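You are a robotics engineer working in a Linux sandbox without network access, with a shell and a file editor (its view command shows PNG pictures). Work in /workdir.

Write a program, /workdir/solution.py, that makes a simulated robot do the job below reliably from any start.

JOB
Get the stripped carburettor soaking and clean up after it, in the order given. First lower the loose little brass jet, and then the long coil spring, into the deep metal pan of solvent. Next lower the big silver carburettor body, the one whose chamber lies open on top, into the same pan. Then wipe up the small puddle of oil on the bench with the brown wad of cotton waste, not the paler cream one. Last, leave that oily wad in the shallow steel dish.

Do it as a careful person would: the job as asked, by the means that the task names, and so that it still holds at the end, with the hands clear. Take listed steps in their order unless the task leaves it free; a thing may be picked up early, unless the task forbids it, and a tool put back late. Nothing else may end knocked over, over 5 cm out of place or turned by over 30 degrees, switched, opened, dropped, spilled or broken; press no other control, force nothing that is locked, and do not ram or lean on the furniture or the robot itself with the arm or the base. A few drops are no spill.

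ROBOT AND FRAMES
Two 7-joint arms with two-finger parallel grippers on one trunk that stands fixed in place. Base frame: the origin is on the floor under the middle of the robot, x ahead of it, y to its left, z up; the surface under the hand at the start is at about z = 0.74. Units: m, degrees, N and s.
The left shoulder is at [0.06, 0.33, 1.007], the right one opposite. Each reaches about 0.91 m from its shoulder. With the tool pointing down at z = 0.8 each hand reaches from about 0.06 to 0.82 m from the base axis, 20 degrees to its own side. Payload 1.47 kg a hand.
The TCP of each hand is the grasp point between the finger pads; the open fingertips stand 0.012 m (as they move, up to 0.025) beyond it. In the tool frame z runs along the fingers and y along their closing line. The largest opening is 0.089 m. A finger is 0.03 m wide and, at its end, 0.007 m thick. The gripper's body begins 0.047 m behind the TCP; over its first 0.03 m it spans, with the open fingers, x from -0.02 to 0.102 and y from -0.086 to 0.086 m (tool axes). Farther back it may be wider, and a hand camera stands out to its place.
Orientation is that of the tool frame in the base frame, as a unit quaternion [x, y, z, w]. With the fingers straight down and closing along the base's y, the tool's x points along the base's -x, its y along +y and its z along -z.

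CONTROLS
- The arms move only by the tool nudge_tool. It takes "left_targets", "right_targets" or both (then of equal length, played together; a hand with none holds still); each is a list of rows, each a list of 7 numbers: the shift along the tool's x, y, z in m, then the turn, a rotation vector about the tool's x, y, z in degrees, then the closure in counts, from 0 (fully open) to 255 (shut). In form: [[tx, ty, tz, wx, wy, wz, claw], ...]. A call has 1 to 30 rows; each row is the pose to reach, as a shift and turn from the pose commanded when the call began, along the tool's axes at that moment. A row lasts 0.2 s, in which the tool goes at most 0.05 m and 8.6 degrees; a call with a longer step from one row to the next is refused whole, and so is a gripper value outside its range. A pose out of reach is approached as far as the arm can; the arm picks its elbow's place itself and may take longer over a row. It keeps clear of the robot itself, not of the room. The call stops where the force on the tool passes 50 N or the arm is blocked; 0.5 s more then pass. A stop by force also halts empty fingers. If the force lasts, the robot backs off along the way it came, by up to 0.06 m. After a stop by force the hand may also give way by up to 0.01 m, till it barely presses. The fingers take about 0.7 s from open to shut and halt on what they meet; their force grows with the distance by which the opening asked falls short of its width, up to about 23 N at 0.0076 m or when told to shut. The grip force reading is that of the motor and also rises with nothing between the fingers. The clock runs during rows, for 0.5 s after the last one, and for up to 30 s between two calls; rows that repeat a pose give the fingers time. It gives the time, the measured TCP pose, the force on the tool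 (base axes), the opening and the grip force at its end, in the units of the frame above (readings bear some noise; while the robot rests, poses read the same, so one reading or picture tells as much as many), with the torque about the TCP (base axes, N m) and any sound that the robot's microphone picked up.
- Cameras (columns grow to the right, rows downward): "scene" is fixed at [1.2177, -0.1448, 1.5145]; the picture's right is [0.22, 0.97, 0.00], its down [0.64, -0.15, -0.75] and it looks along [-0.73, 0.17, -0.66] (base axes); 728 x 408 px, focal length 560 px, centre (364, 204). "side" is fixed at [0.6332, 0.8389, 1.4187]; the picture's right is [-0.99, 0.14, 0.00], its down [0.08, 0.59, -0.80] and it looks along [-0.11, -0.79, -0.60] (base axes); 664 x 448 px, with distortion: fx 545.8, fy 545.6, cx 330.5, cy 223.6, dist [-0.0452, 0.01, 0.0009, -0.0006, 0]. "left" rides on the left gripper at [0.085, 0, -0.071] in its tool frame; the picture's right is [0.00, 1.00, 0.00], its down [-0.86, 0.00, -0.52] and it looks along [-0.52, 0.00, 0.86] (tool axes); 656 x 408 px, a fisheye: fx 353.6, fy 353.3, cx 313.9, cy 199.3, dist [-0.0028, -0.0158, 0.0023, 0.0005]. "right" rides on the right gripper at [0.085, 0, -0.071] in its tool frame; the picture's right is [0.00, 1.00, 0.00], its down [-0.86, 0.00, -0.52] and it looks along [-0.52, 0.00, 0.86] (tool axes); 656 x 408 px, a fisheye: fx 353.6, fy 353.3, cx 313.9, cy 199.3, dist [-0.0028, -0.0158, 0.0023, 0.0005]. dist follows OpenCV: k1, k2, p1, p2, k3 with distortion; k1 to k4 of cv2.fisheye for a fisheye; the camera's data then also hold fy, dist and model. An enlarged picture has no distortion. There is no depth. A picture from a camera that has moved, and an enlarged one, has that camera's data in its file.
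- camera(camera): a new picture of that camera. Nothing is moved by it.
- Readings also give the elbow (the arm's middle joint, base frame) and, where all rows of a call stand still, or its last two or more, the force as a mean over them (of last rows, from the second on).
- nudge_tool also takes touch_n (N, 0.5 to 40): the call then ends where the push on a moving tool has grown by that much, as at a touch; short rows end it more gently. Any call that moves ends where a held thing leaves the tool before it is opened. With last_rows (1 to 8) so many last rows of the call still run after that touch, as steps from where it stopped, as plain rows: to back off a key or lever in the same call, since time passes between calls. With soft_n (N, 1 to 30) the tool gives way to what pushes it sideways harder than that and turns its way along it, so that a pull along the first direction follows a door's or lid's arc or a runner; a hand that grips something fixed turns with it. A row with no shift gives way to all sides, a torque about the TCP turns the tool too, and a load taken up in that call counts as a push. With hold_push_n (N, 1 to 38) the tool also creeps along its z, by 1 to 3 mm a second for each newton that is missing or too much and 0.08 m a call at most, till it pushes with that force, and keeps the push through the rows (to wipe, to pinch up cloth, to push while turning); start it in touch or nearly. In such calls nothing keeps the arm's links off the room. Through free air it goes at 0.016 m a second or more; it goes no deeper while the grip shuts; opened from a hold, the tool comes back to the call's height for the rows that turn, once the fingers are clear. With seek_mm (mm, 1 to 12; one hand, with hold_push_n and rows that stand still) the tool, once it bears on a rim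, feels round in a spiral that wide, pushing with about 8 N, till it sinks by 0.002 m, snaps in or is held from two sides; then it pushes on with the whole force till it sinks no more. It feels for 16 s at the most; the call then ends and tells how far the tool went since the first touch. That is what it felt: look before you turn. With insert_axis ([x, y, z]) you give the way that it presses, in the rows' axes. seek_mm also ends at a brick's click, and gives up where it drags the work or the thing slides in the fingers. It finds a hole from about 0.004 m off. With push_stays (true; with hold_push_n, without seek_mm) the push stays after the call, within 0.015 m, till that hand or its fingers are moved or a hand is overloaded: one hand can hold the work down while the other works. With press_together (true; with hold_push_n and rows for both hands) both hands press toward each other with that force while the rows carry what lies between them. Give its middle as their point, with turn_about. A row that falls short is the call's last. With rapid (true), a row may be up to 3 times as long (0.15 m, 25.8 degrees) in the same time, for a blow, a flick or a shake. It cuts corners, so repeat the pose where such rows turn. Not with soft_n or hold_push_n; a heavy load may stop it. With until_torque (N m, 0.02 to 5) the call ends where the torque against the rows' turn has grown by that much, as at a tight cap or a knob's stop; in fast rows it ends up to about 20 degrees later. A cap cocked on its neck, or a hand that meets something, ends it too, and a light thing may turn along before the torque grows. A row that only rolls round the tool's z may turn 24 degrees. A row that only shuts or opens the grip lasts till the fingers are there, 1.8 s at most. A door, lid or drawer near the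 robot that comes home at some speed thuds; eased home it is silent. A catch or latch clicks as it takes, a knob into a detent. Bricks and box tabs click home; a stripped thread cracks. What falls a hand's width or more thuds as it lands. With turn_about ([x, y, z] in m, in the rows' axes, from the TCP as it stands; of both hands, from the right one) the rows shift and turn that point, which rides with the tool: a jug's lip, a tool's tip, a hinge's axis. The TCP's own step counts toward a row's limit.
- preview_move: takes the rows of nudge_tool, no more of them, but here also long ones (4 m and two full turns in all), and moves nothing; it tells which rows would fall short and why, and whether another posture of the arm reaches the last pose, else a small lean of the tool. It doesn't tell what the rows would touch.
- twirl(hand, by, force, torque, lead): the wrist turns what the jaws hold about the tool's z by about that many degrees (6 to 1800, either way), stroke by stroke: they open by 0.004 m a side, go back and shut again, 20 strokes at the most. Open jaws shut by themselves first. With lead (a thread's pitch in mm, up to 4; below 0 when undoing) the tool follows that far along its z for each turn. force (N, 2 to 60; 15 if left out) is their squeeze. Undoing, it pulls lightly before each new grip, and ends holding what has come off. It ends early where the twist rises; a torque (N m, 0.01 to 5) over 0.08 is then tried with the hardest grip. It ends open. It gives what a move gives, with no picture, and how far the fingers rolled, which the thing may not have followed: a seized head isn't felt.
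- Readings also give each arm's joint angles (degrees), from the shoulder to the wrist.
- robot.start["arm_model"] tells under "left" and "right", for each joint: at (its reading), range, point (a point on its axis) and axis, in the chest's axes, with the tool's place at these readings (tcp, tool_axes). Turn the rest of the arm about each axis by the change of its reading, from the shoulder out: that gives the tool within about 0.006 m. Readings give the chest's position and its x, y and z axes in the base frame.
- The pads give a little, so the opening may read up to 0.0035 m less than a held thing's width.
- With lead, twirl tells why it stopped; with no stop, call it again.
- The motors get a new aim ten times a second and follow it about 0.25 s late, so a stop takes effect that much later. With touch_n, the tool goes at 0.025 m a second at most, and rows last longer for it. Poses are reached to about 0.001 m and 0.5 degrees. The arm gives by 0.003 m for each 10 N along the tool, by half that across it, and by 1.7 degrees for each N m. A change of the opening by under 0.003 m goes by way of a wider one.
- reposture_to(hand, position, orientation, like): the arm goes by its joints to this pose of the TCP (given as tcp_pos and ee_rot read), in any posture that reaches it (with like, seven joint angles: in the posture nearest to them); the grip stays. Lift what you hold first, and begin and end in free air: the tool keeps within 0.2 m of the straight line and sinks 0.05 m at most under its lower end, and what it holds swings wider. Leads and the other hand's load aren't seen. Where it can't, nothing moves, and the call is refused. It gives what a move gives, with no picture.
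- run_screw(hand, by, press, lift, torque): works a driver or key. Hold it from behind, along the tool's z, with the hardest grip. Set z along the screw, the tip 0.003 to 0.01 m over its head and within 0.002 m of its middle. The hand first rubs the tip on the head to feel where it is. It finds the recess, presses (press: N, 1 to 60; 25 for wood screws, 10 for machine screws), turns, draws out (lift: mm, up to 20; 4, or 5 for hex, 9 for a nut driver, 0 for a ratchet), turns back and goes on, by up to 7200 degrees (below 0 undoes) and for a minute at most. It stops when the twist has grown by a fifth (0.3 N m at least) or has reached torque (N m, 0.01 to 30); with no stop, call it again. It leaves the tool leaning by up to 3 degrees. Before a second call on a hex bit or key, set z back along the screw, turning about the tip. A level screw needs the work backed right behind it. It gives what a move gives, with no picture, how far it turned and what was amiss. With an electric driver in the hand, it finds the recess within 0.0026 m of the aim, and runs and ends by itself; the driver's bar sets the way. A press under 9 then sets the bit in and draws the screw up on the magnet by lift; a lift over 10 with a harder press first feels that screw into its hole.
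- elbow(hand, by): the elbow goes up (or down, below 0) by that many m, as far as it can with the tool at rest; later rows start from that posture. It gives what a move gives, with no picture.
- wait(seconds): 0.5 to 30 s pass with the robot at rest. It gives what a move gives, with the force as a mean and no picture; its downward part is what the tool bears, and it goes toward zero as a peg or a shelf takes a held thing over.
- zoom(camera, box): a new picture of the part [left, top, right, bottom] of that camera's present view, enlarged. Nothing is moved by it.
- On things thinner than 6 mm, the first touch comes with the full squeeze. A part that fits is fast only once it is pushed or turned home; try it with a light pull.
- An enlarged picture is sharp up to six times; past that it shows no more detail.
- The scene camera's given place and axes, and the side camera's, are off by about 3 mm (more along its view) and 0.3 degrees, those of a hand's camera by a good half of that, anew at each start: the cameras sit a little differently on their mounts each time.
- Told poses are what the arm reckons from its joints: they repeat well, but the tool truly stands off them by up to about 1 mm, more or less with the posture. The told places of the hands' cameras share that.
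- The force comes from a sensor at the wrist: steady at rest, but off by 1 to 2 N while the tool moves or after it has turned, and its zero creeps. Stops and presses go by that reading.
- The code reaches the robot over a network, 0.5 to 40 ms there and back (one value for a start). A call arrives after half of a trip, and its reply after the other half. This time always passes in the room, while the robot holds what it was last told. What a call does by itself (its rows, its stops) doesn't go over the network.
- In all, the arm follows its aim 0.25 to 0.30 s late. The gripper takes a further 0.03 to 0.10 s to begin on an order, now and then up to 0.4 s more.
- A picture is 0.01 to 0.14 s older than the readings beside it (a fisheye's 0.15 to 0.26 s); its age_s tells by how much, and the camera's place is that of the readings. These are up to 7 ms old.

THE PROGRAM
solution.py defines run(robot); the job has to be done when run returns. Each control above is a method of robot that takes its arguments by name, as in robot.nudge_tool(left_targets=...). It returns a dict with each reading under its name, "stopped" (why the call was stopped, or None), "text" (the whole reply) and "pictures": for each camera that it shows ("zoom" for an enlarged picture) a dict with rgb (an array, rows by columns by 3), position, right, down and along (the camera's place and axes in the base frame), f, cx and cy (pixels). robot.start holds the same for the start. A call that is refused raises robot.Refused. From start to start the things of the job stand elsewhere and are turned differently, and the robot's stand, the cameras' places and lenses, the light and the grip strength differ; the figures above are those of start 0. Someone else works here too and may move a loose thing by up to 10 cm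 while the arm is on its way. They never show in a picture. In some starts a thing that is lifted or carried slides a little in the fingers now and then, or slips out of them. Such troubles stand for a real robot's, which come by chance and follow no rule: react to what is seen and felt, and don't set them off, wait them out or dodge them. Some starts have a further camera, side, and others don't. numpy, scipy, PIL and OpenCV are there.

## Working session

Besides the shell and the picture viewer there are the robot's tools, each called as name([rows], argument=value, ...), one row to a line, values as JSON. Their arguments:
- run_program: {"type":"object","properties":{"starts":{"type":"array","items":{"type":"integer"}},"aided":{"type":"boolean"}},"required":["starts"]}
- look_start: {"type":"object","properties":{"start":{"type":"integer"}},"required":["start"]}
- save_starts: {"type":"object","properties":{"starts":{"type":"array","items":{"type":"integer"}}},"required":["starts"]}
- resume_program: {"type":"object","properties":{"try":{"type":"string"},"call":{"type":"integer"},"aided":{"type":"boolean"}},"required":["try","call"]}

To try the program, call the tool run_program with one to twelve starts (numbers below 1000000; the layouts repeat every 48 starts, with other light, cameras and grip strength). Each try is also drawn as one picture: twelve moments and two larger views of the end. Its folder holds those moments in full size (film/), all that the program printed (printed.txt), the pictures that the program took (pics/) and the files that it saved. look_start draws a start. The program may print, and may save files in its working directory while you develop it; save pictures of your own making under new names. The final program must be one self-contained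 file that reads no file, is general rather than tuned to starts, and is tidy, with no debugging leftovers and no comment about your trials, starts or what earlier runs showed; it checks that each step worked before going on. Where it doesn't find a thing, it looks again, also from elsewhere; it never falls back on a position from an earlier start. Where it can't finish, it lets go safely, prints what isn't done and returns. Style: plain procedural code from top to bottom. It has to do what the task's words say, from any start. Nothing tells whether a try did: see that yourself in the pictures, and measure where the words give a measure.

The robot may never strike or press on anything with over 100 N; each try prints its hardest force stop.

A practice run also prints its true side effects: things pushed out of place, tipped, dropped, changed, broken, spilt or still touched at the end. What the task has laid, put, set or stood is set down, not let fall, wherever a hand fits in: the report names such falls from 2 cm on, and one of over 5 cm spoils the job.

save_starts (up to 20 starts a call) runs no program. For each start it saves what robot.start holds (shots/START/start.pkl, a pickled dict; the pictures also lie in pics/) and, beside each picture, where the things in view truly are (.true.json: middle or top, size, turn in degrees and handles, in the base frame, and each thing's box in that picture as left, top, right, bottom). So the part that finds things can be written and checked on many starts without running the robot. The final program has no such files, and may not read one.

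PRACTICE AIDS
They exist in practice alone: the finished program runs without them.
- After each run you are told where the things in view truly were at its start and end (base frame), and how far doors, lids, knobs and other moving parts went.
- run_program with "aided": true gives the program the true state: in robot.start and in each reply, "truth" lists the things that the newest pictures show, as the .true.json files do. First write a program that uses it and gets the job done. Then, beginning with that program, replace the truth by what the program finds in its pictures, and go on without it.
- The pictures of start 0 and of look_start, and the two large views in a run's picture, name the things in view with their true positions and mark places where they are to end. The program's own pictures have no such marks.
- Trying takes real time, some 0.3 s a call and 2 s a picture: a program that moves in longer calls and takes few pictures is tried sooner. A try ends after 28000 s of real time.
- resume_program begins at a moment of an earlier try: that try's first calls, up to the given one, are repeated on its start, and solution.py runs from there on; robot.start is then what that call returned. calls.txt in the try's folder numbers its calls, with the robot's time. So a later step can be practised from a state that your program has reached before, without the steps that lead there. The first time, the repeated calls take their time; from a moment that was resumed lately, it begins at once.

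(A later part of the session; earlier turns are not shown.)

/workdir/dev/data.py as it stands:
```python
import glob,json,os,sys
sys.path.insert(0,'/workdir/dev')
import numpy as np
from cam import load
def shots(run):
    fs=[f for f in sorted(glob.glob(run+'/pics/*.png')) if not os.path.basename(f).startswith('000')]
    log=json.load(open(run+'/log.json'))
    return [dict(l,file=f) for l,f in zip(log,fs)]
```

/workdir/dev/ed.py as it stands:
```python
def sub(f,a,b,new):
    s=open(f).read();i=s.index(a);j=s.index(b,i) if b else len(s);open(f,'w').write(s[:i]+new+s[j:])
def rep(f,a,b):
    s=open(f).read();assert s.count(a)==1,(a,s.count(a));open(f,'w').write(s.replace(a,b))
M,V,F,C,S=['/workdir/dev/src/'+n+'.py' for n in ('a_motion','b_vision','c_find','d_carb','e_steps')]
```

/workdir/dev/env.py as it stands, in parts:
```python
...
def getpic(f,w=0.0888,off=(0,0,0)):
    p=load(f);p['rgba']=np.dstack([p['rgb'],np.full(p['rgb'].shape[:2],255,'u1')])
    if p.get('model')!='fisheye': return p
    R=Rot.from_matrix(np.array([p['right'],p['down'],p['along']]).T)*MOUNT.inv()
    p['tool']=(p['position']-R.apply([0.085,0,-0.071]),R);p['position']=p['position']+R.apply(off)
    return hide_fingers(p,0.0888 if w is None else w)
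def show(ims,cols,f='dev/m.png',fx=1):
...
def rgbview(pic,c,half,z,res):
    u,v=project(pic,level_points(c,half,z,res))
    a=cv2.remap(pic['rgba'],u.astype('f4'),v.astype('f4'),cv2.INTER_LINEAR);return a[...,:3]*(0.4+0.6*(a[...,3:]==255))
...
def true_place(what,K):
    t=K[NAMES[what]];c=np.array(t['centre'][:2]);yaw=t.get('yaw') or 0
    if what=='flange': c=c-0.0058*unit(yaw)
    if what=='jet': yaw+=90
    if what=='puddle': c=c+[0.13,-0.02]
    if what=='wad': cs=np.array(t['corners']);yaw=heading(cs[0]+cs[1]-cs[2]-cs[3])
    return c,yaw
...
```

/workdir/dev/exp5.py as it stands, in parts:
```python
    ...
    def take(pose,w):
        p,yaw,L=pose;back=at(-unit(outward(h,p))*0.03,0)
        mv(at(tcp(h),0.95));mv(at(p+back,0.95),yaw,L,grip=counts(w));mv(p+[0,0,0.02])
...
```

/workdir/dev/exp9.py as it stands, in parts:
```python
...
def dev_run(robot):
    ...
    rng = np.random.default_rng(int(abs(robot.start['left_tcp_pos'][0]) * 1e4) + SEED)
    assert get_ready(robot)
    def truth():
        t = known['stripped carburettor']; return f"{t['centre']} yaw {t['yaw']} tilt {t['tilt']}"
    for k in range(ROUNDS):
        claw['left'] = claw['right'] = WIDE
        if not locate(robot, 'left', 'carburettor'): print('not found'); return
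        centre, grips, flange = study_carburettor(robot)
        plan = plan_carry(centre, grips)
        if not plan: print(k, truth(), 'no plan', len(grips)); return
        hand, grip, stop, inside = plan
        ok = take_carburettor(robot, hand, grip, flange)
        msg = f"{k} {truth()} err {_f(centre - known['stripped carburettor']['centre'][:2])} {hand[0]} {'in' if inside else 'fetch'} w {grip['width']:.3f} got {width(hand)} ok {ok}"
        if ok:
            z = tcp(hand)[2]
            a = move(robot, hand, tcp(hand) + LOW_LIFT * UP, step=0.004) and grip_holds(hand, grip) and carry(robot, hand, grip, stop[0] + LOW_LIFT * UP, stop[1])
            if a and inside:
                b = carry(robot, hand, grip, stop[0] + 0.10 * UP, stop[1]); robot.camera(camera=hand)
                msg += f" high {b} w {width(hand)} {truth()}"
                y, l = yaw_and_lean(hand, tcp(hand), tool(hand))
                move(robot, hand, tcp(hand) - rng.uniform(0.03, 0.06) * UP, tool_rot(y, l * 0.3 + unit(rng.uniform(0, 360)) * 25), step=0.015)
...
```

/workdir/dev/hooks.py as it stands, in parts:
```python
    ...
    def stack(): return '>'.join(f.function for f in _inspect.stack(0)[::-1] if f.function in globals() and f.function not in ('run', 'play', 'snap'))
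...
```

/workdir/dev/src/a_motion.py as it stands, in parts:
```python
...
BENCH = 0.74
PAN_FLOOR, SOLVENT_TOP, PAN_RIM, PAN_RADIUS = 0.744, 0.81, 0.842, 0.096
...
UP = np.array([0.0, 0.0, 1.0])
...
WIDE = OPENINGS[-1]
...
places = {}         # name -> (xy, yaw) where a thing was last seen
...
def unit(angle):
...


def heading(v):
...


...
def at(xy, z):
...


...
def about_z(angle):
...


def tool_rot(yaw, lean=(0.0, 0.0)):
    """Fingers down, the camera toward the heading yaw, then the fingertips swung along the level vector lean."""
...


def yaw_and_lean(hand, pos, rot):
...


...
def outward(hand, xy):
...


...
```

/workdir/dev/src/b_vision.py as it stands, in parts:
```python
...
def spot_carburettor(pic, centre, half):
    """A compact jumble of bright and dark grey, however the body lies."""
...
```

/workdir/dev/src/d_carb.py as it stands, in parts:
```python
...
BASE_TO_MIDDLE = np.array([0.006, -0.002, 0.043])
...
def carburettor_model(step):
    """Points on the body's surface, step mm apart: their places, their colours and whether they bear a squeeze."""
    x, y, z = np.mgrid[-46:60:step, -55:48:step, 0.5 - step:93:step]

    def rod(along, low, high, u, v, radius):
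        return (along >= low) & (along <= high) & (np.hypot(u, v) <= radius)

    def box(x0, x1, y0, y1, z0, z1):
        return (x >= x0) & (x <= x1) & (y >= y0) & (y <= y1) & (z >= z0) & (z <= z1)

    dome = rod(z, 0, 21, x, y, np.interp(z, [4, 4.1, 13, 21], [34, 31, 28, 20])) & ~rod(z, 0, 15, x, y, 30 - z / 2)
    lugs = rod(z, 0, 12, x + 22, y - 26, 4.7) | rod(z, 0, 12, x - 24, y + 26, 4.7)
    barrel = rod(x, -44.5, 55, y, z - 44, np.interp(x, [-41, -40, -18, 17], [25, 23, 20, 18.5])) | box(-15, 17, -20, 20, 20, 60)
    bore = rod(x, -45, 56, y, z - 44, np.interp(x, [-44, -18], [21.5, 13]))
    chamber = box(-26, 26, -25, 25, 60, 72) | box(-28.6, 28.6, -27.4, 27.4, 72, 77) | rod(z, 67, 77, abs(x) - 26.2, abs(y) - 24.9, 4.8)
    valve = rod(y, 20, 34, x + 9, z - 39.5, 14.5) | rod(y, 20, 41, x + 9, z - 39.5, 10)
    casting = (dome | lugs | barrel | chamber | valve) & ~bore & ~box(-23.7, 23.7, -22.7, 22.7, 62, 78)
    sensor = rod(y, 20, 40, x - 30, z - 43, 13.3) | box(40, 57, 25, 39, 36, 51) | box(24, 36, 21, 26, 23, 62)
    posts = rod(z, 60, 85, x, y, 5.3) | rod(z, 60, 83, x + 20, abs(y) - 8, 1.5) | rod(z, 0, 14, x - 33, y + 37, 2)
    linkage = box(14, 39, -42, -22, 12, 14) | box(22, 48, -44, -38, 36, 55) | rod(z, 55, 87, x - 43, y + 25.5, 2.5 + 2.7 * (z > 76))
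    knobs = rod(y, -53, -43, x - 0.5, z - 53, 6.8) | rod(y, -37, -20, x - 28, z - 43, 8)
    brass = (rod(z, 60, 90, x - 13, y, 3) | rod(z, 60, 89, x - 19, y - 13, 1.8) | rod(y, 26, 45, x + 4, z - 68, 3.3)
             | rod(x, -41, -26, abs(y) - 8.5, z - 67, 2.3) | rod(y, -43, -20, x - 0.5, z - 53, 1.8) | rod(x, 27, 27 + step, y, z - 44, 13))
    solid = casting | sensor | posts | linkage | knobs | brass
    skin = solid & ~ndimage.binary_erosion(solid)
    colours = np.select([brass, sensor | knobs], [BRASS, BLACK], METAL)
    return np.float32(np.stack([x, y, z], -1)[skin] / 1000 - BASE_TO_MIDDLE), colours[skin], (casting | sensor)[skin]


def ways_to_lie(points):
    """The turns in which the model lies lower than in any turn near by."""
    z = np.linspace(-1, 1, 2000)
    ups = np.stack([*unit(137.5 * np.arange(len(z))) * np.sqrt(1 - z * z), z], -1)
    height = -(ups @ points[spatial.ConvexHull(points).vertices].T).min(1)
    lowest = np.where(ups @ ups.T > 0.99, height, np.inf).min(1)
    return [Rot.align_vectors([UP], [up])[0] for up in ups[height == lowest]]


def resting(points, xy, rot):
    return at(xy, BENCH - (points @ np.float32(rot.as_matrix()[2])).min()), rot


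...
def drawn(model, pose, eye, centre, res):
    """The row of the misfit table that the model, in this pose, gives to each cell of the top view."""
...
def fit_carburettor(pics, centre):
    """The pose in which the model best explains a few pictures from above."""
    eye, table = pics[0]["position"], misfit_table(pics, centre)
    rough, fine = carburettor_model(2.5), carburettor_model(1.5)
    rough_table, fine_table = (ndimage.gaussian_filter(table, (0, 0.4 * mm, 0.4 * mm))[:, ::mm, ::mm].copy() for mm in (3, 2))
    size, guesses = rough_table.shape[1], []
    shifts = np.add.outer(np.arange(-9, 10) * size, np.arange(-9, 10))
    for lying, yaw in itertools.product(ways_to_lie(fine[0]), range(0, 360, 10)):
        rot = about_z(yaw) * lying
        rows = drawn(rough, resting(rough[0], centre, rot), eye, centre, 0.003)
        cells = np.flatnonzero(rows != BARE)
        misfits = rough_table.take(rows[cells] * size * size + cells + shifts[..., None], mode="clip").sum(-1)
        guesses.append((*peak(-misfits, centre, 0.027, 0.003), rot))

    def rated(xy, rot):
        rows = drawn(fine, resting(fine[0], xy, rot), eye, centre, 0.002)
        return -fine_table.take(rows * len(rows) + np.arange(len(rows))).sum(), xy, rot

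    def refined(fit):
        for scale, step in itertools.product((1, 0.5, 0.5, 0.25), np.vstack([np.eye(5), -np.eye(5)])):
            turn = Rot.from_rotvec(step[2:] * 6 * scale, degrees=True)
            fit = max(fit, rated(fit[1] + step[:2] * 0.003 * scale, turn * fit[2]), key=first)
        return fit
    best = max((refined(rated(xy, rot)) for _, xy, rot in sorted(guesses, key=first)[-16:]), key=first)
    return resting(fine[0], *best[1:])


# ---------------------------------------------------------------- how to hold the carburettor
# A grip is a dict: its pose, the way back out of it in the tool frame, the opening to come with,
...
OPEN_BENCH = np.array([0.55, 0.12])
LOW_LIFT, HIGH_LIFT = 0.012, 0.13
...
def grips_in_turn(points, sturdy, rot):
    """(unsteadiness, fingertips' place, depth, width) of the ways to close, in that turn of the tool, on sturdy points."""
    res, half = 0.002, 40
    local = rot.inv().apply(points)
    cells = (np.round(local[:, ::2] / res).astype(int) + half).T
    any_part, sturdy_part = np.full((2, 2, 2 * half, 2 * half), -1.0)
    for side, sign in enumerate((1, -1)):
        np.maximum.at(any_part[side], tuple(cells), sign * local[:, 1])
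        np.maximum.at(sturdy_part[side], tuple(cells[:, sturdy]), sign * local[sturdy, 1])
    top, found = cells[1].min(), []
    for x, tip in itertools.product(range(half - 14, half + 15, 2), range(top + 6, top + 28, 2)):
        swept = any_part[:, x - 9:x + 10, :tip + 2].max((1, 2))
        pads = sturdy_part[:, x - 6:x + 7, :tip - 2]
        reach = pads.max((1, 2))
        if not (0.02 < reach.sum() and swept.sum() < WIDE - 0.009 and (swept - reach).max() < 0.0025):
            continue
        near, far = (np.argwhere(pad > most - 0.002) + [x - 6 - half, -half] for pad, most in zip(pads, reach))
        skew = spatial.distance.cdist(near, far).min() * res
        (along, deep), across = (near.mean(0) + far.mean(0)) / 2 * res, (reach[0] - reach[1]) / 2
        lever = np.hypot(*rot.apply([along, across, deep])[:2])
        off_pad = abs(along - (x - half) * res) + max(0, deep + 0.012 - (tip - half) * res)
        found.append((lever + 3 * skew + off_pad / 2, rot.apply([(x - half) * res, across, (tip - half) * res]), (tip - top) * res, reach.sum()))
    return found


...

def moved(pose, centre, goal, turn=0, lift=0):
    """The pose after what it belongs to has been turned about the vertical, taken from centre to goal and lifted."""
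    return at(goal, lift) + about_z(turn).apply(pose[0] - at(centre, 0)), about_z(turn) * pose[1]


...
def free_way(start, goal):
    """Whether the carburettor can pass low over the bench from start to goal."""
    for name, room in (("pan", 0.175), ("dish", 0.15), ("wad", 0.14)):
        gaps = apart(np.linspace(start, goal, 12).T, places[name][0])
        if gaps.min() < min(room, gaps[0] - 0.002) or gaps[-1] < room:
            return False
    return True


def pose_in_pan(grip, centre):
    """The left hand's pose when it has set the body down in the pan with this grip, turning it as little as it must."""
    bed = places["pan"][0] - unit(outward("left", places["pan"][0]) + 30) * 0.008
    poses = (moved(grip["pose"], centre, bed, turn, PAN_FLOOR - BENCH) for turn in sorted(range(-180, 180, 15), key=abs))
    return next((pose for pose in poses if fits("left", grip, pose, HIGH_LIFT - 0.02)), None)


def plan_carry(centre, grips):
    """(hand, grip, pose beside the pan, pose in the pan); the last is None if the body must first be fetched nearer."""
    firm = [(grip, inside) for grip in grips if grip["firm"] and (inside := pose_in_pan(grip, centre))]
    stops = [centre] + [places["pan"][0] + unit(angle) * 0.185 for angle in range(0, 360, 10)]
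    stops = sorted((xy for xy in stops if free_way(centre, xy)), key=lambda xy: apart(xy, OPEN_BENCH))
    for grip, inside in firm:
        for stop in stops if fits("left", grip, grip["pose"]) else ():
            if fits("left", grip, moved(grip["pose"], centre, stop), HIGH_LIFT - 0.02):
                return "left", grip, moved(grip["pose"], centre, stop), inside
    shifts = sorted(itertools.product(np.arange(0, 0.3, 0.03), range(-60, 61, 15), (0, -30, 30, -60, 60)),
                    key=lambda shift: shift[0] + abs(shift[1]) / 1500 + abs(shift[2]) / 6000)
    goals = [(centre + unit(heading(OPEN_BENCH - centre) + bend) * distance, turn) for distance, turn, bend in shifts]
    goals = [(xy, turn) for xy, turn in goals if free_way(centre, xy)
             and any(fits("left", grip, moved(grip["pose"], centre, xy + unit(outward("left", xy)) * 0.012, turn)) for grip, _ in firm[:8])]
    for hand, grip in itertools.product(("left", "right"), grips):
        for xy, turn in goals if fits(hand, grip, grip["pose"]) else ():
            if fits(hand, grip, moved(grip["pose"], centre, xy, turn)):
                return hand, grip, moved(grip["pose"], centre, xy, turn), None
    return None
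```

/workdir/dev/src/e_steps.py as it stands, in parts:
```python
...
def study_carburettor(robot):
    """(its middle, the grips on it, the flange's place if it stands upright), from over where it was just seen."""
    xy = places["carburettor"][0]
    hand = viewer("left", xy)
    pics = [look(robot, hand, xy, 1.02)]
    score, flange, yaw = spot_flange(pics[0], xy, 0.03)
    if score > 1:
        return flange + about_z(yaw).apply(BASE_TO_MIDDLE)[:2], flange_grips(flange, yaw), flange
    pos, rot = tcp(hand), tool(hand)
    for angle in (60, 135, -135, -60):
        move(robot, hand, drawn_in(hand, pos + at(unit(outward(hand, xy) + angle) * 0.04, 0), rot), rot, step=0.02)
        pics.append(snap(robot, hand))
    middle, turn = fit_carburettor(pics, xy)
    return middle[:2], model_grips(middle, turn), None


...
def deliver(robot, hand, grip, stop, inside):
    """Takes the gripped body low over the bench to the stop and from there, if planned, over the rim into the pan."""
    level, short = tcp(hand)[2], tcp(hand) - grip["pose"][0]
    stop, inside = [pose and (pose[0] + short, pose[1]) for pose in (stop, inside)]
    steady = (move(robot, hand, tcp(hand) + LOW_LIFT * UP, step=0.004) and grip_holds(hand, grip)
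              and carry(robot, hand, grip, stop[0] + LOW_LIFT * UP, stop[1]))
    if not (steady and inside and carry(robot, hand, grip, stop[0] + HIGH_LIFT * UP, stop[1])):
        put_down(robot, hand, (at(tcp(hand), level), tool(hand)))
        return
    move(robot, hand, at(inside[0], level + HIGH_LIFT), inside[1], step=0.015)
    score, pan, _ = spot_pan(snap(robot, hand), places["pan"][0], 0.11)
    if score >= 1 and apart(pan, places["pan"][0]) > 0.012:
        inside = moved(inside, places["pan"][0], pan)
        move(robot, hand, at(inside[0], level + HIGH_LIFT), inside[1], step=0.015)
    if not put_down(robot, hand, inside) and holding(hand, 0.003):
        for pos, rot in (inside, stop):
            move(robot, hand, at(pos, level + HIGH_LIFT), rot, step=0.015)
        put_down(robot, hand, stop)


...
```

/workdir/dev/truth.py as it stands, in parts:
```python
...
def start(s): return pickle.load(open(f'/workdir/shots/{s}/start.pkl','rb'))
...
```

run_program(starts=[1,10,12,9], aided=true)

```text
start 1: the program ran to its end; ended at 301 s after 198 calls; force stops 0; side effects: none; picture: runs/026_start1/film.png
truly, at the start (base frame, m): main jet middle [0.396, -0.01, 0.743], turned -90.0 degrees; wash pan middle [0.609, 0.39, 0.791], turned -37.0 degrees; slide spring middle [0.371, 0.254, 0.748], turned 46.0 degrees; stripped carburettor middle [0.532, 0.123, 0.785], turned 53.0 degrees; oily cotton waste middle [0.717, -0.084, 0.756]; steel parts dish middle [0.366, -0.214, 0.761], turned 142.0 degrees; choke knob middle [0.565, 0.091, 0.793], slid to 0.0 (shut 0.0, open 0.013); idle screw middle [0.574, 0.139, 0.819], turned to 180.0 degrees (shut 0.0, open 540.0); throttle lever middle [0.574, 0.123, 0.787], turned to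 -0.0 degrees (shut 0.0, open 75.0)
truly, at the end (base frame, m): main jet middle [0.396, -0.01, 0.743], turned -90.0 degrees; wash pan middle [0.609, 0.39, 0.791], turned -37.0 degrees; slide spring middle [0.371, 0.254, 0.748], turned 46.0 degrees; stripped carburettor middle [0.608, 0.385, 0.789], turned 146.0 degrees; oily cotton waste middle [0.717, -0.084, 0.756]; steel parts dish middle [0.366, -0.214, 0.761], turned 142.0 degrees; throttle lever middle [0.572, 0.372, 0.804], turned to -0.0 degrees (shut 0.0, open 75.0); choke knob middle [0.589, 0.343, 0.798], slid to 0.0 (shut 0.0, open 0.013); idle screw middle [0.555, 0.379, 0.772], turned to 176.3 degrees (shut 0.0, open 540.0); pebble middle [0.562, 0.597, 0.742], turned -40.0 degrees; sweet wrapper middle [0.583, 0.609, 0.74], its own corners [[0.561, 0.606, 0.74], [0.599, 0.595, 0.74], [0.605, 0.612, 0.74], [0.566, 0.624, 0.74]], 100% lying open; big screwdriver middle [0.657, -0.311, 0.753], turned 33.0 degrees
truly, parts that move: choke knob slides from 0 (shut) to 13 (open) mm: 0 at the start, 0 to 0.1 on the way, 0 at the end; idle screw turns from 0 (shut) to 540 (open) degrees: 180 at the start, 176.3 to 180.2 on the way, 176.3 at the end; throttle lever turns from 0 (shut) to 75 (open) degrees: -0 at the start, -0 to -0 on the way, -0 at the end
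0 [0.532, 0.124, 0.785] yaw 54.0 tilt 0 err [0.002, -0.001] l in w 0.056 got 0.0547 ok True high True w 0.0547 [0.533, 0.125, 0.882] yaw 54.0 tilt 0
1 [0.375, 0.134, 0.785] yaw 130.0 tilt 150 err [-0.013, 0.006] l in w 0.060 got 0.0848 ok False
2 [0.382, 0.136, 0.786] yaw 133.0 tilt 148 err [-0.009, -0.001] l in w 0.062 got 0.0584 ok True high True w 0.0584 [0.584, 0.211, 0.883] yaw 134.0 tilt 148
3 [0.548, 0.187, 0.785] yaw 142.0 tilt 156 err [-0.005, -0.003] l in w 0.060 got 0.0584 ok True high True w 0.0584 [0.549, 0.188, 0.885] yaw 142.0 tilt 157
soak True [0.608, 0.385, 0.789] yaw 146.0 tilt 157

start 10: the program ran to its end; ended at 164 s after 112 calls; force stops 0; side effects: none; picture: runs/026_start10/film.png
truly, at the start (base frame, m): main jet middle [0.396, -0.06, 0.743], turned -90.0 degrees; wash pan middle [0.692, 0.325, 0.791], turned -92.0 degrees; slide spring middle [0.379, 0.018, 0.748], turned 50.0 degrees; stripped carburettor middle [0.687, 0.078, 0.785], turned 105.0 degrees; oily cotton waste middle [0.717, -0.134, 0.756]; steel parts dish middle [0.324, -0.419, 0.761], turned 171.0 degrees
truly, at the end (base frame, m): main jet middle [0.396, -0.06, 0.743], turned -90.0 degrees; wash pan middle [0.692, 0.325, 0.791], turned -92.0 degrees; slide spring middle [0.379, 0.018, 0.748], turned 50.0 degrees; stripped carburettor middle [0.485, 0.001, 0.787], turned -113.0 degrees; oily cotton waste middle [0.717, -0.134, 0.756]; steel parts dish middle [0.324, -0.419, 0.761], turned 171.0 degrees; choke knob middle [0.514, -0.014, 0.821], slid to 0.0 (shut 0.0, open 0.013); throttle lever middle [0.491, -0.035, 0.806], turned to -0.0 degrees (shut 0.0, open 75.0); idle screw middle [0.509, -0.049, 0.778], turned to 180.7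 degrees (shut 0.0, open 540.0); big screwdriver middle [0.656, -0.361, 0.753], turned 33.0 degrees; bowl screw middle [0.86, -0.089, 0.743], turned 72.0 degrees
truly, parts that move: choke knob slides from 0 (shut) to 13 (open) mm: 0 at the start, 0 to 0 on the way, 0 at the end; idle screw turns from 0 (shut) to 540 (open) degrees: 180 at the start, 180 to 180.7 on the way, 180.7 at the end; throttle lever turns from 0 (shut) to 75 (open) degrees: -0 at the start, -0 to -0 on the way, -0 at the end
0 [0.687, 0.078, 0.786] yaw 106.0 tilt 0 err [0.002, 0.002] l in w 0.056 got 0.0548 ok True high True w 0.0548 [0.597, 0.164, 0.883] yaw 105.0 tilt 0
1 [0.561, 0.033, 0.785] yaw -85.0 tilt 150 err [0.019, -0.006] l in w 0.061 got 0.0853 ok False
2 [0.557, 0.035, 0.787] yaw -85.0 tilt 146 err [0.006, -0.002] l in w 0.063 got 0.0585 ok True low False w 0.0155
3 [0.485, 0.001, 0.787] yaw -113.0 tilt 123 no plan 30

start 12: the program ran to its end; ended at 268 s after 181 calls; force stops 0; side effects: none; picture: runs/026_start12/film.png
truly, at the start (base frame, m): main jet middle [0.396, -0.01, 0.743], turned -90.0 degrees; wash pan middle [0.605, 0.33, 0.791], turned -31.0 degrees; slide spring middle [0.405, 0.229, 0.748], turned -131.0 degrees; stripped carburettor middle [0.701, 0.114, 0.785], turned -117.0 degrees; oily cotton waste middle [0.717, -0.084, 0.756]; steel parts dish middle [0.35, -0.242, 0.761], turned -135.0 degrees; idle screw middle [0.663, 0.091, 0.819], turned to 180.0 degrees (shut 0.0, open 540.0); throttle lever middle [0.66, 0.107, 0.787], turned to -0.0 degrees (shut 0.0, open 75.0); choke knob middle [0.663, 0.14, 0.793], slid to 0.0 (shut 0.0, open 0.013)
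truly, at the end (base frame, m): main jet middle [0.396, -0.01, 0.743], turned -90.0 degrees; wash pan middle [0.605, 0.332, 0.791], turned -32.0 degrees; slide spring middle [0.405, 0.229, 0.748], turned -131.0 degrees; stripped carburettor middle [0.602, 0.326, 0.789], turned -131.0 degrees; oily cotton waste middle [0.717, -0.084, 0.756]; steel parts dish middle [0.35, -0.242, 0.761], turned -135.0 degrees; throttle lever middle [0.608, 0.286, 0.781], turned to -0.0 degrees (shut 0.0, open 75.0); choke knob middle [0.635, 0.302, 0.767], slid to 0.0 (shut 0.0, open 0.013); idle screw middle [0.584, 0.286, 0.755], turned to 178.7 degrees (shut 0.0, open 540.0); pebble middle [0.562, 0.597, 0.742], turned -40.0 degrees; sweet wrapper middle [0.583, 0.609, 0.74], its own corners [[0.561, 0.606, 0.74], [0.599, 0.595, 0.74], [0.605, 0.612, 0.74], [0.567, 0.624, 0.74]], 100% lying open; big screwdriver middle [0.657, -0.311, 0.753], turned 33.0 degrees
truly, parts that move: idle screw turns from 0 (shut) to 540 (open) degrees: 180 at the start, 178.3 to 180.7 on the way, 178.7 at the end; throttle lever turns from 0 (shut) to 75 (open) degrees: -0 at the start, -0 to -0 on the way, -0 at the end; choke knob slides from 0 (shut) to 13 (open) mm: 0 at the start, 0 to 0 on the way, 0 at the end
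0 [0.701, 0.115, 0.785] yaw -117.0 tilt 0 err [-0.003, -0.002] l in w 0.056 got 0.0552 ok True high True w 0.0552 [0.574, 0.152, 0.884] yaw -117.0 tilt 0
1 [0.578, 0.157, 0.791] yaw 27.0 tilt 90 err [-0.003, -0.0] l in w 0.037 got 0.0372 ok True high True w 0.0372 [0.575, 0.151, 0.889] yaw -20.0 tilt 90
2 [0.572, 0.196, 0.796] yaw -79.0 tilt 79 err [-0.001, -0.009] l in w 0.034 got 0.0351 ok True high True w 0.0336 [0.575, 0.147, 0.892] yaw -81.0 tilt 88
3 [0.691, 0.156, 0.782] yaw -17.0 tilt 87 err [-0.001, -0.003] l in w 0.076 got 0.078 ok True high True w 0.078 [0.572, 0.153, 0.881] yaw -17.0 tilt 87
soak True [0.602, 0.326, 0.789] yaw -131.0 tilt 161

start 9: the program ran to its end; ended at 290 s after 191 calls; force stops 0; side effects: none; picture: runs/026_start9/film.png
truly, at the start (base frame, m): main jet middle [0.346, -0.06, 0.743], turned -90.0 degrees; wash pan middle [0.603, 0.304, 0.791], turned 32.0 degrees; slide spring middle [0.465, 0.051, 0.748], turned -4.0 degrees; stripped carburettor middle [0.606, 0.081, 0.785], turned 134.0 degrees; oily cotton waste middle [0.667, -0.134, 0.756]; steel parts dish middle [0.31, -0.188, 0.761], turned 175.0 degrees; idle screw middle [0.597, 0.125, 0.819], turned to 180.0 degrees (shut 0.0, open 540.0); throttle lever middle [0.613, 0.122, 0.787], turned to -0.0 degrees (shut 0.0, open 75.0); choke knob middle [0.643, 0.108, 0.793], slid to 0.0 (shut 0.0, open 0.013)
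truly, at the end (base frame, m): main jet middle [0.346, -0.06, 0.743], turned -90.0 degrees; wash pan middle [0.604, 0.305, 0.791], turned 32.0 degrees; slide spring middle [0.444, 0.052, 0.748], turned -5.0 degrees; stripped carburettor middle [0.601, 0.301, 0.789], turned 119.0 degrees; oily cotton waste middle [0.667, -0.134, 0.756]; steel parts dish middle [0.31, -0.188, 0.761], turned 175.0 degrees; throttle lever middle [0.562, 0.306, 0.804], turned to -0.0 degrees (shut 0.0, open 75.0); choke knob middle [0.565, 0.273, 0.798], slid to 0.0 (shut 0.0, open 0.013); idle screw middle [0.55, 0.32, 0.772], turned to 179.4 degrees (shut 0.0, open 540.0); big screwdriver middle [0.607, -0.361, 0.753], turned 33.0 degrees; pebble middle [0.512, 0.547, 0.742], turned -40.0 degrees; sweet wrapper middle [0.533, 0.559, 0.74], its own corners [[0.511, 0.556, 0.74], [0.549, 0.545, 0.74], [0.555, 0.562, 0.74], [0.516, 0.574, 0.74]], 100% lying open
truly, parts that move: idle screw turns from 0 (shut) to 540 (open) degrees: 180 at the start, 178.3 to 180 on the way, 179.4 at the end; throttle lever turns from 0 (shut) to 75 (open) degrees: -0 at the start, -0 to -0 on the way, -0 at the end; choke knob slides from 0 (shut) to 13 (open) mm: 0 at the start, 0 to 0 on the way, 0 at the end
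0 [0.606, 0.081, 0.786] yaw 134.0 tilt 0 err [-0.001, 0.004] l in w 0.056 got 0.0552 ok True high True w 0.0552 [0.538, 0.128, 0.884] yaw 134.0 tilt 0
1 [0.347, 0.239, 0.785] yaw -9.0 tilt 155 err [0.0, 0.005] l in w 0.060 got 0.0587 ok True high True w 0.0587 [0.534, 0.127, 0.882] yaw -10.0 tilt 155
2 [0.497, 0.195, 0.789] yaw 84.0 tilt 146 err [-0.001, -0.007] l in w 0.065 got 0.0704 ok True low False w 0.0
3 [0.506, 0.184, 0.786] yaw 87.0 tilt 169 err [-0.001, 0.002] l in w 0.068 got 0.0719 ok True high True w 0.0715 [0.54, 0.125, 0.883] yaw 87.0 tilt 177
soak True [0.601, 0.301, 0.789] yaw 119.0 tilt 157
```

```bash
cd /workdir; cat > dev/ev3.py <<'E'
exec(open('dev/env.py').read())
cv2.setNumThreads(1)
def studies(run):
    L=shots(run);out=[]
    for i,l in enumerate(L):
        if l['tag'].endswith('study_carburettor>look') and i+4<len(L) and L[i+1]['tag'].endswith('study_carburettor'): out.append(L[i:i+5])
    return L,out
def getl(l):
    h='left' if 'left' in l['file'] else 'right';places['pan']=true_place('pan',l['known']);return getpic(l['file'],l['w'],np.array(l['off'][h])/1000)
def overlay(pic,cen,pose,res=0.0005,half=0.075):
    im=rgbview(pic,cen,half,0.8,res).astype('u1').copy();im=np.clip(im*(110/np.median(im)),0,255).astype('u1');raw=im.copy()
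    rows=drawn(FINE,pose,pic['position'],cen,0.001).reshape(181,181)[15:-15,15:-15]
    h=cv2.resize(np.float32(rows//4),(301,301),interpolation=cv2.INTER_NEAREST);h=cv2.medianBlur(h,3)
    e=(abs(h-np.roll(h,1,0))>1.5)|(abs(h-np.roll(h,1,1))>1.5);im[e]=(0,255,0);return [raw,im]
FINE=carburettor_model(0.7)
if __name__=='__main__':
  ims=[]
  for run in [r for a in sys.argv[1:] for r in sorted(glob.glob(a))]:
    for S in studies(run)[1]:
        K=S[0]['known'];T=K['stripped carburettor'];pics=[getl(l) for l in S];b=spot_carburettor(pics[0],T['centre'],0.05);cen=b[1]
        pos,rot=fit_carburettor(pics,cen)
        print(run[5:],S[0]['call'],'blob',round(b[0],2),'true',T['yaw'],T['tilt'],'fit',round(heading(rot.apply([1,0,0]))),round(np.degrees(np.arccos(rot.apply(UP)[2]))),((pos+rot.apply([0,0,0.0025])-T['centre'])*1000).round(),rot.inv().apply(UP).round(2))
        ims+=overlay(pics[0],cen,(pos,rot))
  show(ims,6,fx=0.9)
E
python3 dev/ev3.py "runs/026_*"
```

```text
026_start1 56 blob 1.68 true 109.0 150 fit 111 152 [-2. -1.  1.] [ 0.03 -0.47 -0.88]
026_start1 78 blob 1.7 true 130.0 150 fit 131 149 [-3. -1.  1.] [ 0.07 -0.52 -0.85]
026_start1 109 blob 1.83 true 142.0 157 fit 142 156 [-2. -2.  1.] [ 0.15 -0.38 -0.91]
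026_start1 142 blob 1.83 true 138.0 157 fit 139 156 [-2. -1.  1.] [ 0.15 -0.38 -0.91]
026_start1 169 blob 1.62 true 143.0 150 fit 143 148 [-2. -4.  1.] [ 0.04 -0.52 -0.85]
026_start10 55 blob 1.55 true -79.0 157 fit -77 159 [ 2.  1. -0.] [ 0.09 -0.34 -0.94]
026_start10 77 blob 1.53 true -85.0 150 fit -83 151 [ 2. -1.  0.] [ 0.08 -0.48 -0.88]
026_start10 104 blob 1.98 true -113.0 123 fit -111 122 [ 4. -2.  1.] [-0.25 -0.81 -0.53]
026_start12 53 blob 1.54 true 67.0 90 fit -16 90 [-2.  2.  0.] [ 1.   -0.02 -0.01]
026_start12 83 blob 1.52 true -77.0 79 fit -88 83 [-1. -6. -2.] [ 0.99 -0.07  0.12]
026_start12 113 blob 1.63 true -17.0 87 fit -16 86 [0. 1. 2.] [-0.05 -1.    0.08]
026_start12 149 blob 1.97 true -134.0 161 fit -135 166 [ 3. -2. -2.] [ 0.07  0.23 -0.97]
026_start9 73 blob 1.77 true -9.0 157 fit -8 158 [-1.  3. -0.] [ 0.11 -0.36 -0.93]
026_start9 106 blob 1.72 true 84.0 146 fit 90 159 [-1. -7. -4.] [ 0.34  0.1  -0.93]
026_start9 129 blob 1.9 true 87.0 169 fit 91 172 [-1.  2. -4.] [ 0.14 -0.02 -0.99]
026_start9 162 blob 1.85 true 117.0 157 fit 120 157 [-4. -1. -0.] [ 0.12 -0.38 -0.92]
```

```bash
cd /workdir; sed -n '/^.\{7\}6[0-9] /,/^.\{7\}74 /p' runs/026_start1/trace.txt | sed 's/dev_run>//' | cut -c1-200 | head -16; echo; sed -n '/^.\{7\}8[5-9] /,/^.\{7\}101 /p' runs/026_start10/trace.txt | sed 's/dev_run>//'| cut -c1-200 | head -20; python3 dev/ev3.py runs/026_start10 runs/026_start9 >/dev/null
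```

```text
  85.8 60 camera left study_carburettor
  85.8 61 study_carburettor>move l [0.296, 0.153, 0.918] w 0.0888 g 0.1 F [0.0, 0.0, 0.4] 
  87.2 62 camera left study_carburettor
  87.2 63 study_carburettor>move l [0.334, 0.124, 0.916] w 0.0888 g 0.0 F [-0.3, 0.2, -0.1] 
  88.6 64 camera left study_carburettor
  88.6 65 take_carburettor>travel>move l [0.368, 0.143, 0.901] w 0.0848 g 0.1 F [-1.2, 1.1, 0.3] 
  97.9 66 take_carburettor>travel>move l [0.367, 0.142, 0.87] w 0.0848 g 0.1 F [0.3, -0.2, 0.1] 
 100.1 67 take_carburettor>move l [0.362, 0.14, 0.851] w 0.0848 g 0.0 F [-0.1, -0.1, 0.1] 
 102.0 68 take_carburettor>move l [0.359, 0.138, 0.842] w 0.0848 g 0.0 F [0.1, -0.1, -0.2] 
 104.0 69 take_carburettor>move l [0.359, 0.138, 0.842] w 0.0848 g 0.0 F [0.1, -0.1, 0.0] 
 104.9 70 take_carburettor>set_grip l [0.359, 0.139, 0.843] w 0.0317 g 22.2 F [-1.9, 0.3, 2.7] 
 106.5 71 take_carburettor>release>set_grip l [0.36, 0.139, 0.842] w 0.0848 g 0.0 F [0.1, 0.0, -0.3] 
 108.1 72 take_carburettor>release>move l [0.367, 0.143, 0.871] w 0.0848 g 0.1 F [0.1, -0.2, -0.3] 
 109.6 73 take_carburettor>release>rise>move l [0.366, 0.143, 0.9] w 0.0848 g 0.0 F [0.1, 0.0, -0.1] 
 110.8 74 take_carburettor>release>rise>move l [0.366, 0.143, 0.9] w 0.0848 g 0.1 F [0.0, 0.0, -0.1] 

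 124.7 85 camera left study_carburettor
 124.7 86 take_carburettor>travel>move l [0.562, 0.033, 0.9] w 0.0887 g 0.1 F [0.1, -0.2, 0.0] 
 133.4 87 take_carburettor>travel>move l [0.563, 0.034, 0.876] w 0.0887 g 0.1 F [0.0, 0.2, 0.1] 
 135.2 88 take_carburettor>move l [0.563, 0.035, 0.848] w 0.0887 g 0.1 F [0.0, 0.1, 0.3] 
 137.4 89 take_carburettor>move l [0.563, 0.037, 0.834] w 0.0887 g 0.2 F [0.2, -0.1, -0.5] 
 139.8 90 take_carburettor>move l [0.563, 0.037, 0.836] w 0.0887 g 0.0 F [-0.2, -0.1, -0.1] 
 140.7 91 take_carburettor>set_grip l [0.564, 0.037, 0.838] w 0.0585 g 27.2 F [2.2, -0.3, 3.7] 
 142.1 92 move l [0.563, 0.036, 0.848] w 0.0585 g 27.7 F [0.2, 0.2, -5.0] 
 143.7 93 carry>move l [0.58, 0.103, 0.845] w 0.0155 g 27.5 F [0.2, -0.1, -4.7] 
 146.2 94 put_down>set_down>move l [0.581, 0.103, 0.841] w 0.0155 g 27.7 F [0.9, 0.6, -1.7] STOP stopped in row 6 (left hand): the force on the tool changed 
 148.0 95 release>set_grip l [0.58, 0.102, 0.841] w 0.0875 g 0.2 F [-0.2, -0.6, -0.2] 
 149.6 96 release>move l [0.58, 0.1, 0.884] w 0.0875 g 0.1 F [0.1, -0.1, -0.1] 
 151.6 97 release>rise>move l [0.58, 0.1, 0.9] w 0.0875 g 0.1 F [0.0, 0.0, -0.2] 
 152.8 98 release>rise>move l [0.58, 0.1, 0.9] w 0.0875 g 0.0 F [0.2, 0.1, -0.3] 
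 153.7 99 locate>confirm>look>travel>move l [0.548, 0.118, 0.915] w 0.0875 g 0.0 F [0.2, 0.0, 0.1] 
 155.7 100 camera left locate>confirm>look
 155.7   spot carburettor 0.12 1.5 [0.495, -0.017] 0
 155.7 101 locate>confirm>look>travel>move l [0.466, 0.005, 0.916] w 0.0875 g 0.0 F [0.1, 0.2, 0.1] 
```

View /workdir/dev/m.png

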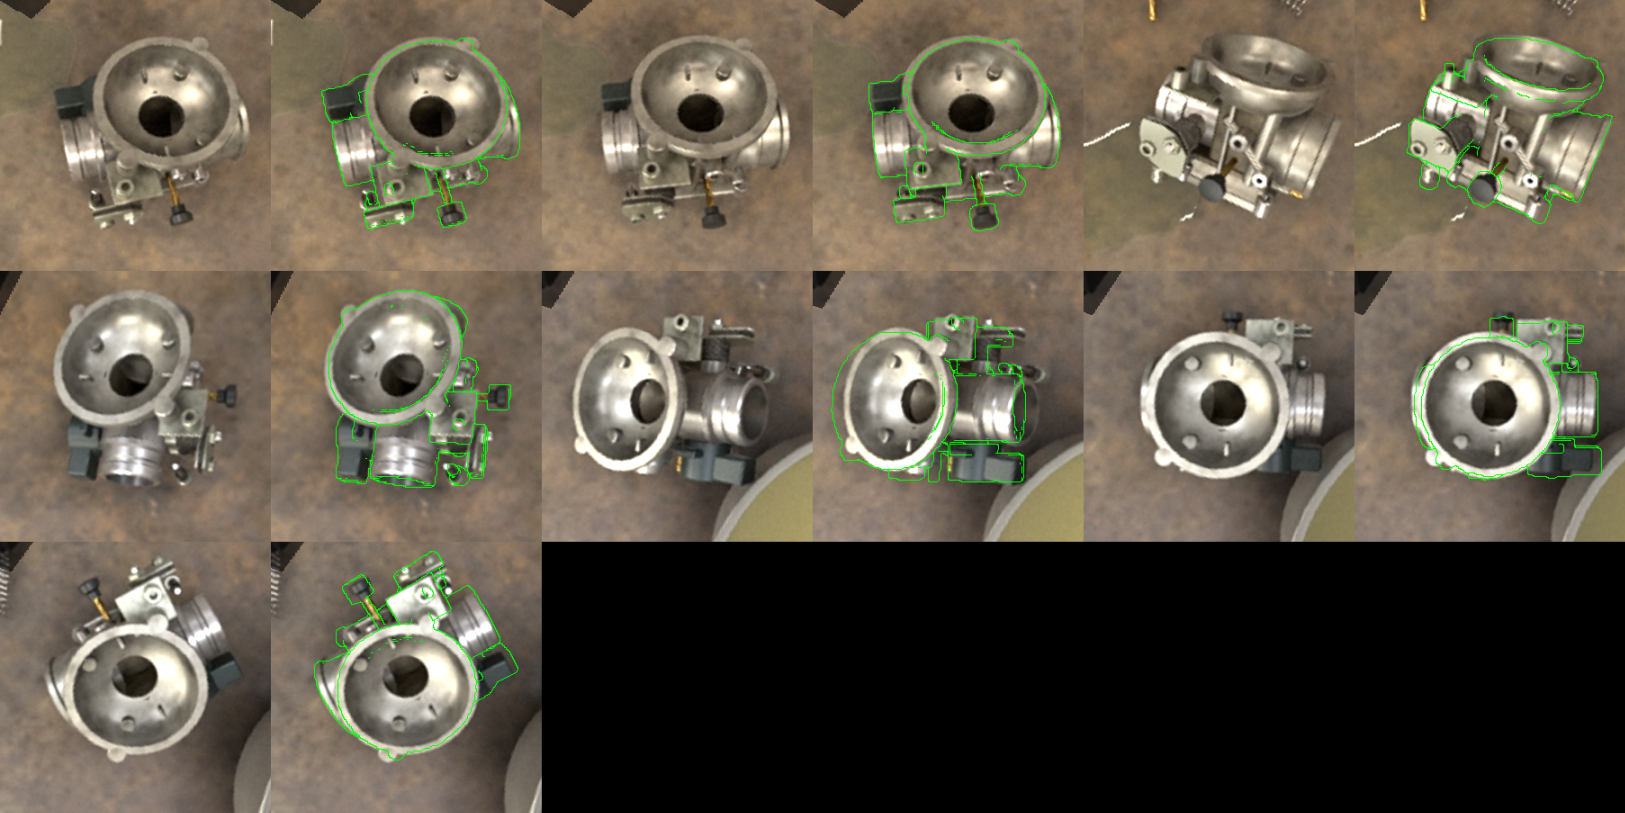

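```bash
cd /workdir; python3 - <<'E'
exec(open('dev/ed.py').read())
rep(C,'rod(z, 0, 12, x + 22, y - 26, 4.7) | rod(z, 0, 12, x - 24, y + 26, 4.7)','rod(z, 0, 12, x + 24, y - 25, 4.7) | rod(z, 0, 12, x - 24, y + 25, 4.7)')
sub(C,'def ways_to_lie','def resting','''def even_turns():
    """Turns spread evenly over all the ways that a thing can lie."""
    z = np.linspace(-1, 1, 90)
    ups = np.stack([*unit(137.5 * np.arange(len(z))) * np.sqrt(1 - z * z), z], -1)
    return [about_z(yaw) * Rot.align_vectors([UP], [up])[0] for up in ups for yaw in range(0, 360, 15)]


''')
rep(C,'''    for lying, yaw in itertools.product(ways_to_lie(fine[0]), range(0, 360, 10)):
        rot = about_z(yaw) * lying
''','''    for rot in even_turns():
''')
sub(C,'    def rated(xy, rot)','# ---------------------------------------------------------------- how to hold','''    def rated(pos, rot):
        rows = drawn(fine, (pos, rot), eye, centre, 0.002)
        afloat = (pos[2] - resting(fine[0], pos, rot)[0][2]) / 0.001
        return -fine_table.take(rows * len(rows) + np.arange(len(rows))).sum() - 2 * afloat ** 2, pos, rot

    def refined(fit, scales):
        for scale, step in itertools.product(scales, np.vstack([np.eye(6), -np.eye(6)])):
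            turn = Rot.from_rotvec(step[3:] * 6 * scale, degrees=True)
            fit = max(fit, rated(fit[1] + step[:3] * 0.003 * scale, turn * fit[2]), key=first)
        return fit
    fits = [refined(rated(*resting(fine[0], xy, rot)), (1, 1, 0.5)) for _, xy, rot in sorted(guesses, key=first)[-16:]]
    return max((refined(fit, (1, 0.5, 0.5, 0.25, 0.25)) for fit in sorted(fits, key=first)[-4:]), key=first)[1:]


''')
rep(C,'''        if not (0.02 < reach.sum() and swept.sum() < WIDE - 0.009 and (swept - reach).max() < 0.0025):
''','''        wedge = (swept - reach).max()
        if reach.sum() < 0.02 or swept.sum() > WIDE - 0.009 or wedge > 0.0016:
''')
rep(C,'found.append((lever + 3 * skew + off_pad / 2,','found.append((0.7 * lever + 8 * wedge + 3 * skew + off_pad,')
sub(C,'def pose_in_pan','def plan_carry','''def pose_in_pan(grip, centre):
    """The left hand's pose when it has set the body down in the pan: turned as little as may be, else straightened."""
    pan, (pos, rot) = places["pan"][0], grip["pose"]
    bed = at(pan - unit(outward("left", pan) + 30) * 0.008, centre[2] + PAN_FLOOR - BENCH)
    turns = [about_z(turn) * start for start in (rot, tool_rot(yaw_and_lean("left", pos, rot)[0])) for turn in sorted(range(-180, 180, 15), key=abs)]
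    poses = ((bed + (turn * rot.inv()).apply(pos - centre), turn) for turn in turns)
    return next((pose for pose in poses if fits("left", grip, pose, HIGH_LIFT - 0.02)), None)


''')
rep(C,'stops = [centre] + [','stops = [centre[:2]] + [')
rep(C,'goals = [(centre + unit(heading(OPEN_BENCH - centre) + bend)','goals = [(centre[:2] + unit(heading(OPEN_BENCH - centre[:2]) + bend)')
rep(C,'np.linspace(start, goal, 12)','np.linspace(start[:2], goal, 12)')
rep(C,'''def moved(pose, centre, goal, turn=0, lift=0):
    """The pose after what it belongs to has been turned about the vertical, taken from centre to goal and lifted."""
    return at(goal, lift)''','''def moved(pose, centre, goal, turn=0):
    """The pose after what it belongs to has been turned about the vertical and taken from centre to goal."""
    return at(goal, 0)''')
rep(S,'return flange + about_z(yaw).apply(BASE_TO_MIDDLE)[:2],','return at(flange, BENCH) + about_z(yaw).apply(BASE_TO_MIDDLE),')
rep(S,'return middle[:2], model','return middle, model')
s=open(S).read().replace('at(inside[0], level + HIGH_LIFT)','inside[0] + HIGH_LIFT * UP').replace('at(pos, level + HIGH_LIFT)','pos + HIGH_LIFT * UP');open(S,'w').write(s)
E
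sed -i "s/_f(centre - known\['stripped carburettor'\]\['centre'\]\[:2\])/_f(centre - true0)/; s/^        plan = plan_carry(centre, grips)/        true0 = known['stripped carburettor']['centre']; plan = plan_carry(centre, grips)/; s/got {width(hand)} ok/ok/" dev/exp9.py
time python3 dev/ev3.py "runs/026_*"; head -c 600 dev/model.py
```

```text
026_start1 56 blob 1.68 true 109.0 150 fit 110 151 [-3. -1.  3.] [ 0.05 -0.48 -0.88]
026_start1 78 blob 1.7 true 130.0 150 fit 130 151 [-2. -2.  3.] [ 0.04 -0.48 -0.88]
026_start1 109 blob 1.83 true 142.0 157 fit 145 158 [-1. -1.  2.] [ 0.07 -0.36 -0.93]
026_start1 142 blob 1.83 true 138.0 157 fit 140 158 [-1. -3.  4.] [ 0.08 -0.37 -0.93]
026_start1 169 blob 1.62 true 143.0 150 fit 145 151 [-1. -1.  3.] [ 0.04 -0.48 -0.88]
026_start10 55 blob 1.55 true -79.0 157 fit -76 159 [ 2.  1. -1.] [ 0.1  -0.34 -0.93]
026_start10 77 blob 1.53 true -85.0 150 fit -83 151 [ 3. -1.  1.] [ 0.08 -0.48 -0.87]
026_start10 104 blob 1.98 true -113.0 123 fit -112 122 [ 4. -2.  2.] [-0.27 -0.8  -0.53]
026_start12 53 blob 1.54 true 67.0 90 fit 126 91 [-1.  1. -0.] [ 1.    0.05 -0.02]
026_start12 83 blob 1.52 true -77.0 79 fit -81 80 [-1. -0.  1.] [ 0.97 -0.16  0.18]
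026_start12 113 blob 1.63 true -17.0 87 fit -16 89 [-1.  0.  2.] [-0.08 -1.    0.02]
026_start12 149 blob 1.97 true -134.0 161 fit -133 162 [ 2. -0. -2.] [ 0.05  0.3  -0.95]
026_start9 73 blob 1.77 true -9.0 157 fit -8 158 [-1.  3. -2.] [ 0.1  -0.36 -0.93]
026_start9 106 blob 1.72 true 84.0 146 fit 83 148 [-4.  1. -4.] [ 0.53 -0.02 -0.85]
026_start9 129 blob 1.9 true 87.0 169 fit 88 172 [-2.  0. -3.] [ 0.13 -0.05 -0.99]
026_start9 162 blob 1.85 true 117.0 157 fit 119 159 [-3. -1. -4.] [ 0.11 -0.35 -0.93]
MODEL={'left': {'point': [[0.06, 0.33, 0.0], [0.06, 0.33, 0.0], [0.0281, 0.4079, 0.2807], [0.0725, 0.3826, 0.2927], [0.3716, 0.1996, 0.3111], [0.3716, 0.1996, 0.3111], [0.4348, 0.1573, 0.2141]], 'axis': [[0.0, 0.0, -1.0], [0.9255, 0.3788, 0.0], [0.1088, -0.2659, -0.9579], [0.5219, 0.8354, -0.1726], [-0.8206, 0.5469, 0.166], [0.5544, 0.8322, -0.0014], [0.0005, 0.0014, 1.0]]}, 'right': {'point': [[0.06, -0.33, 0.0], [0.06, -0.33, 0.0], [0.0465, -0.4354, 0.2731], [0.0896, -0.4082, 0.2857], [0.3758, -0.2061, 0.3093], [0.3758, -0.2061, 0.3093], [0.4351, -0.1586, 0.2123]], 'axis': [[0.0, 0.0, 1.0], 
real	1m24.981s
user	1m25.064s
sys	0m1.580s
```

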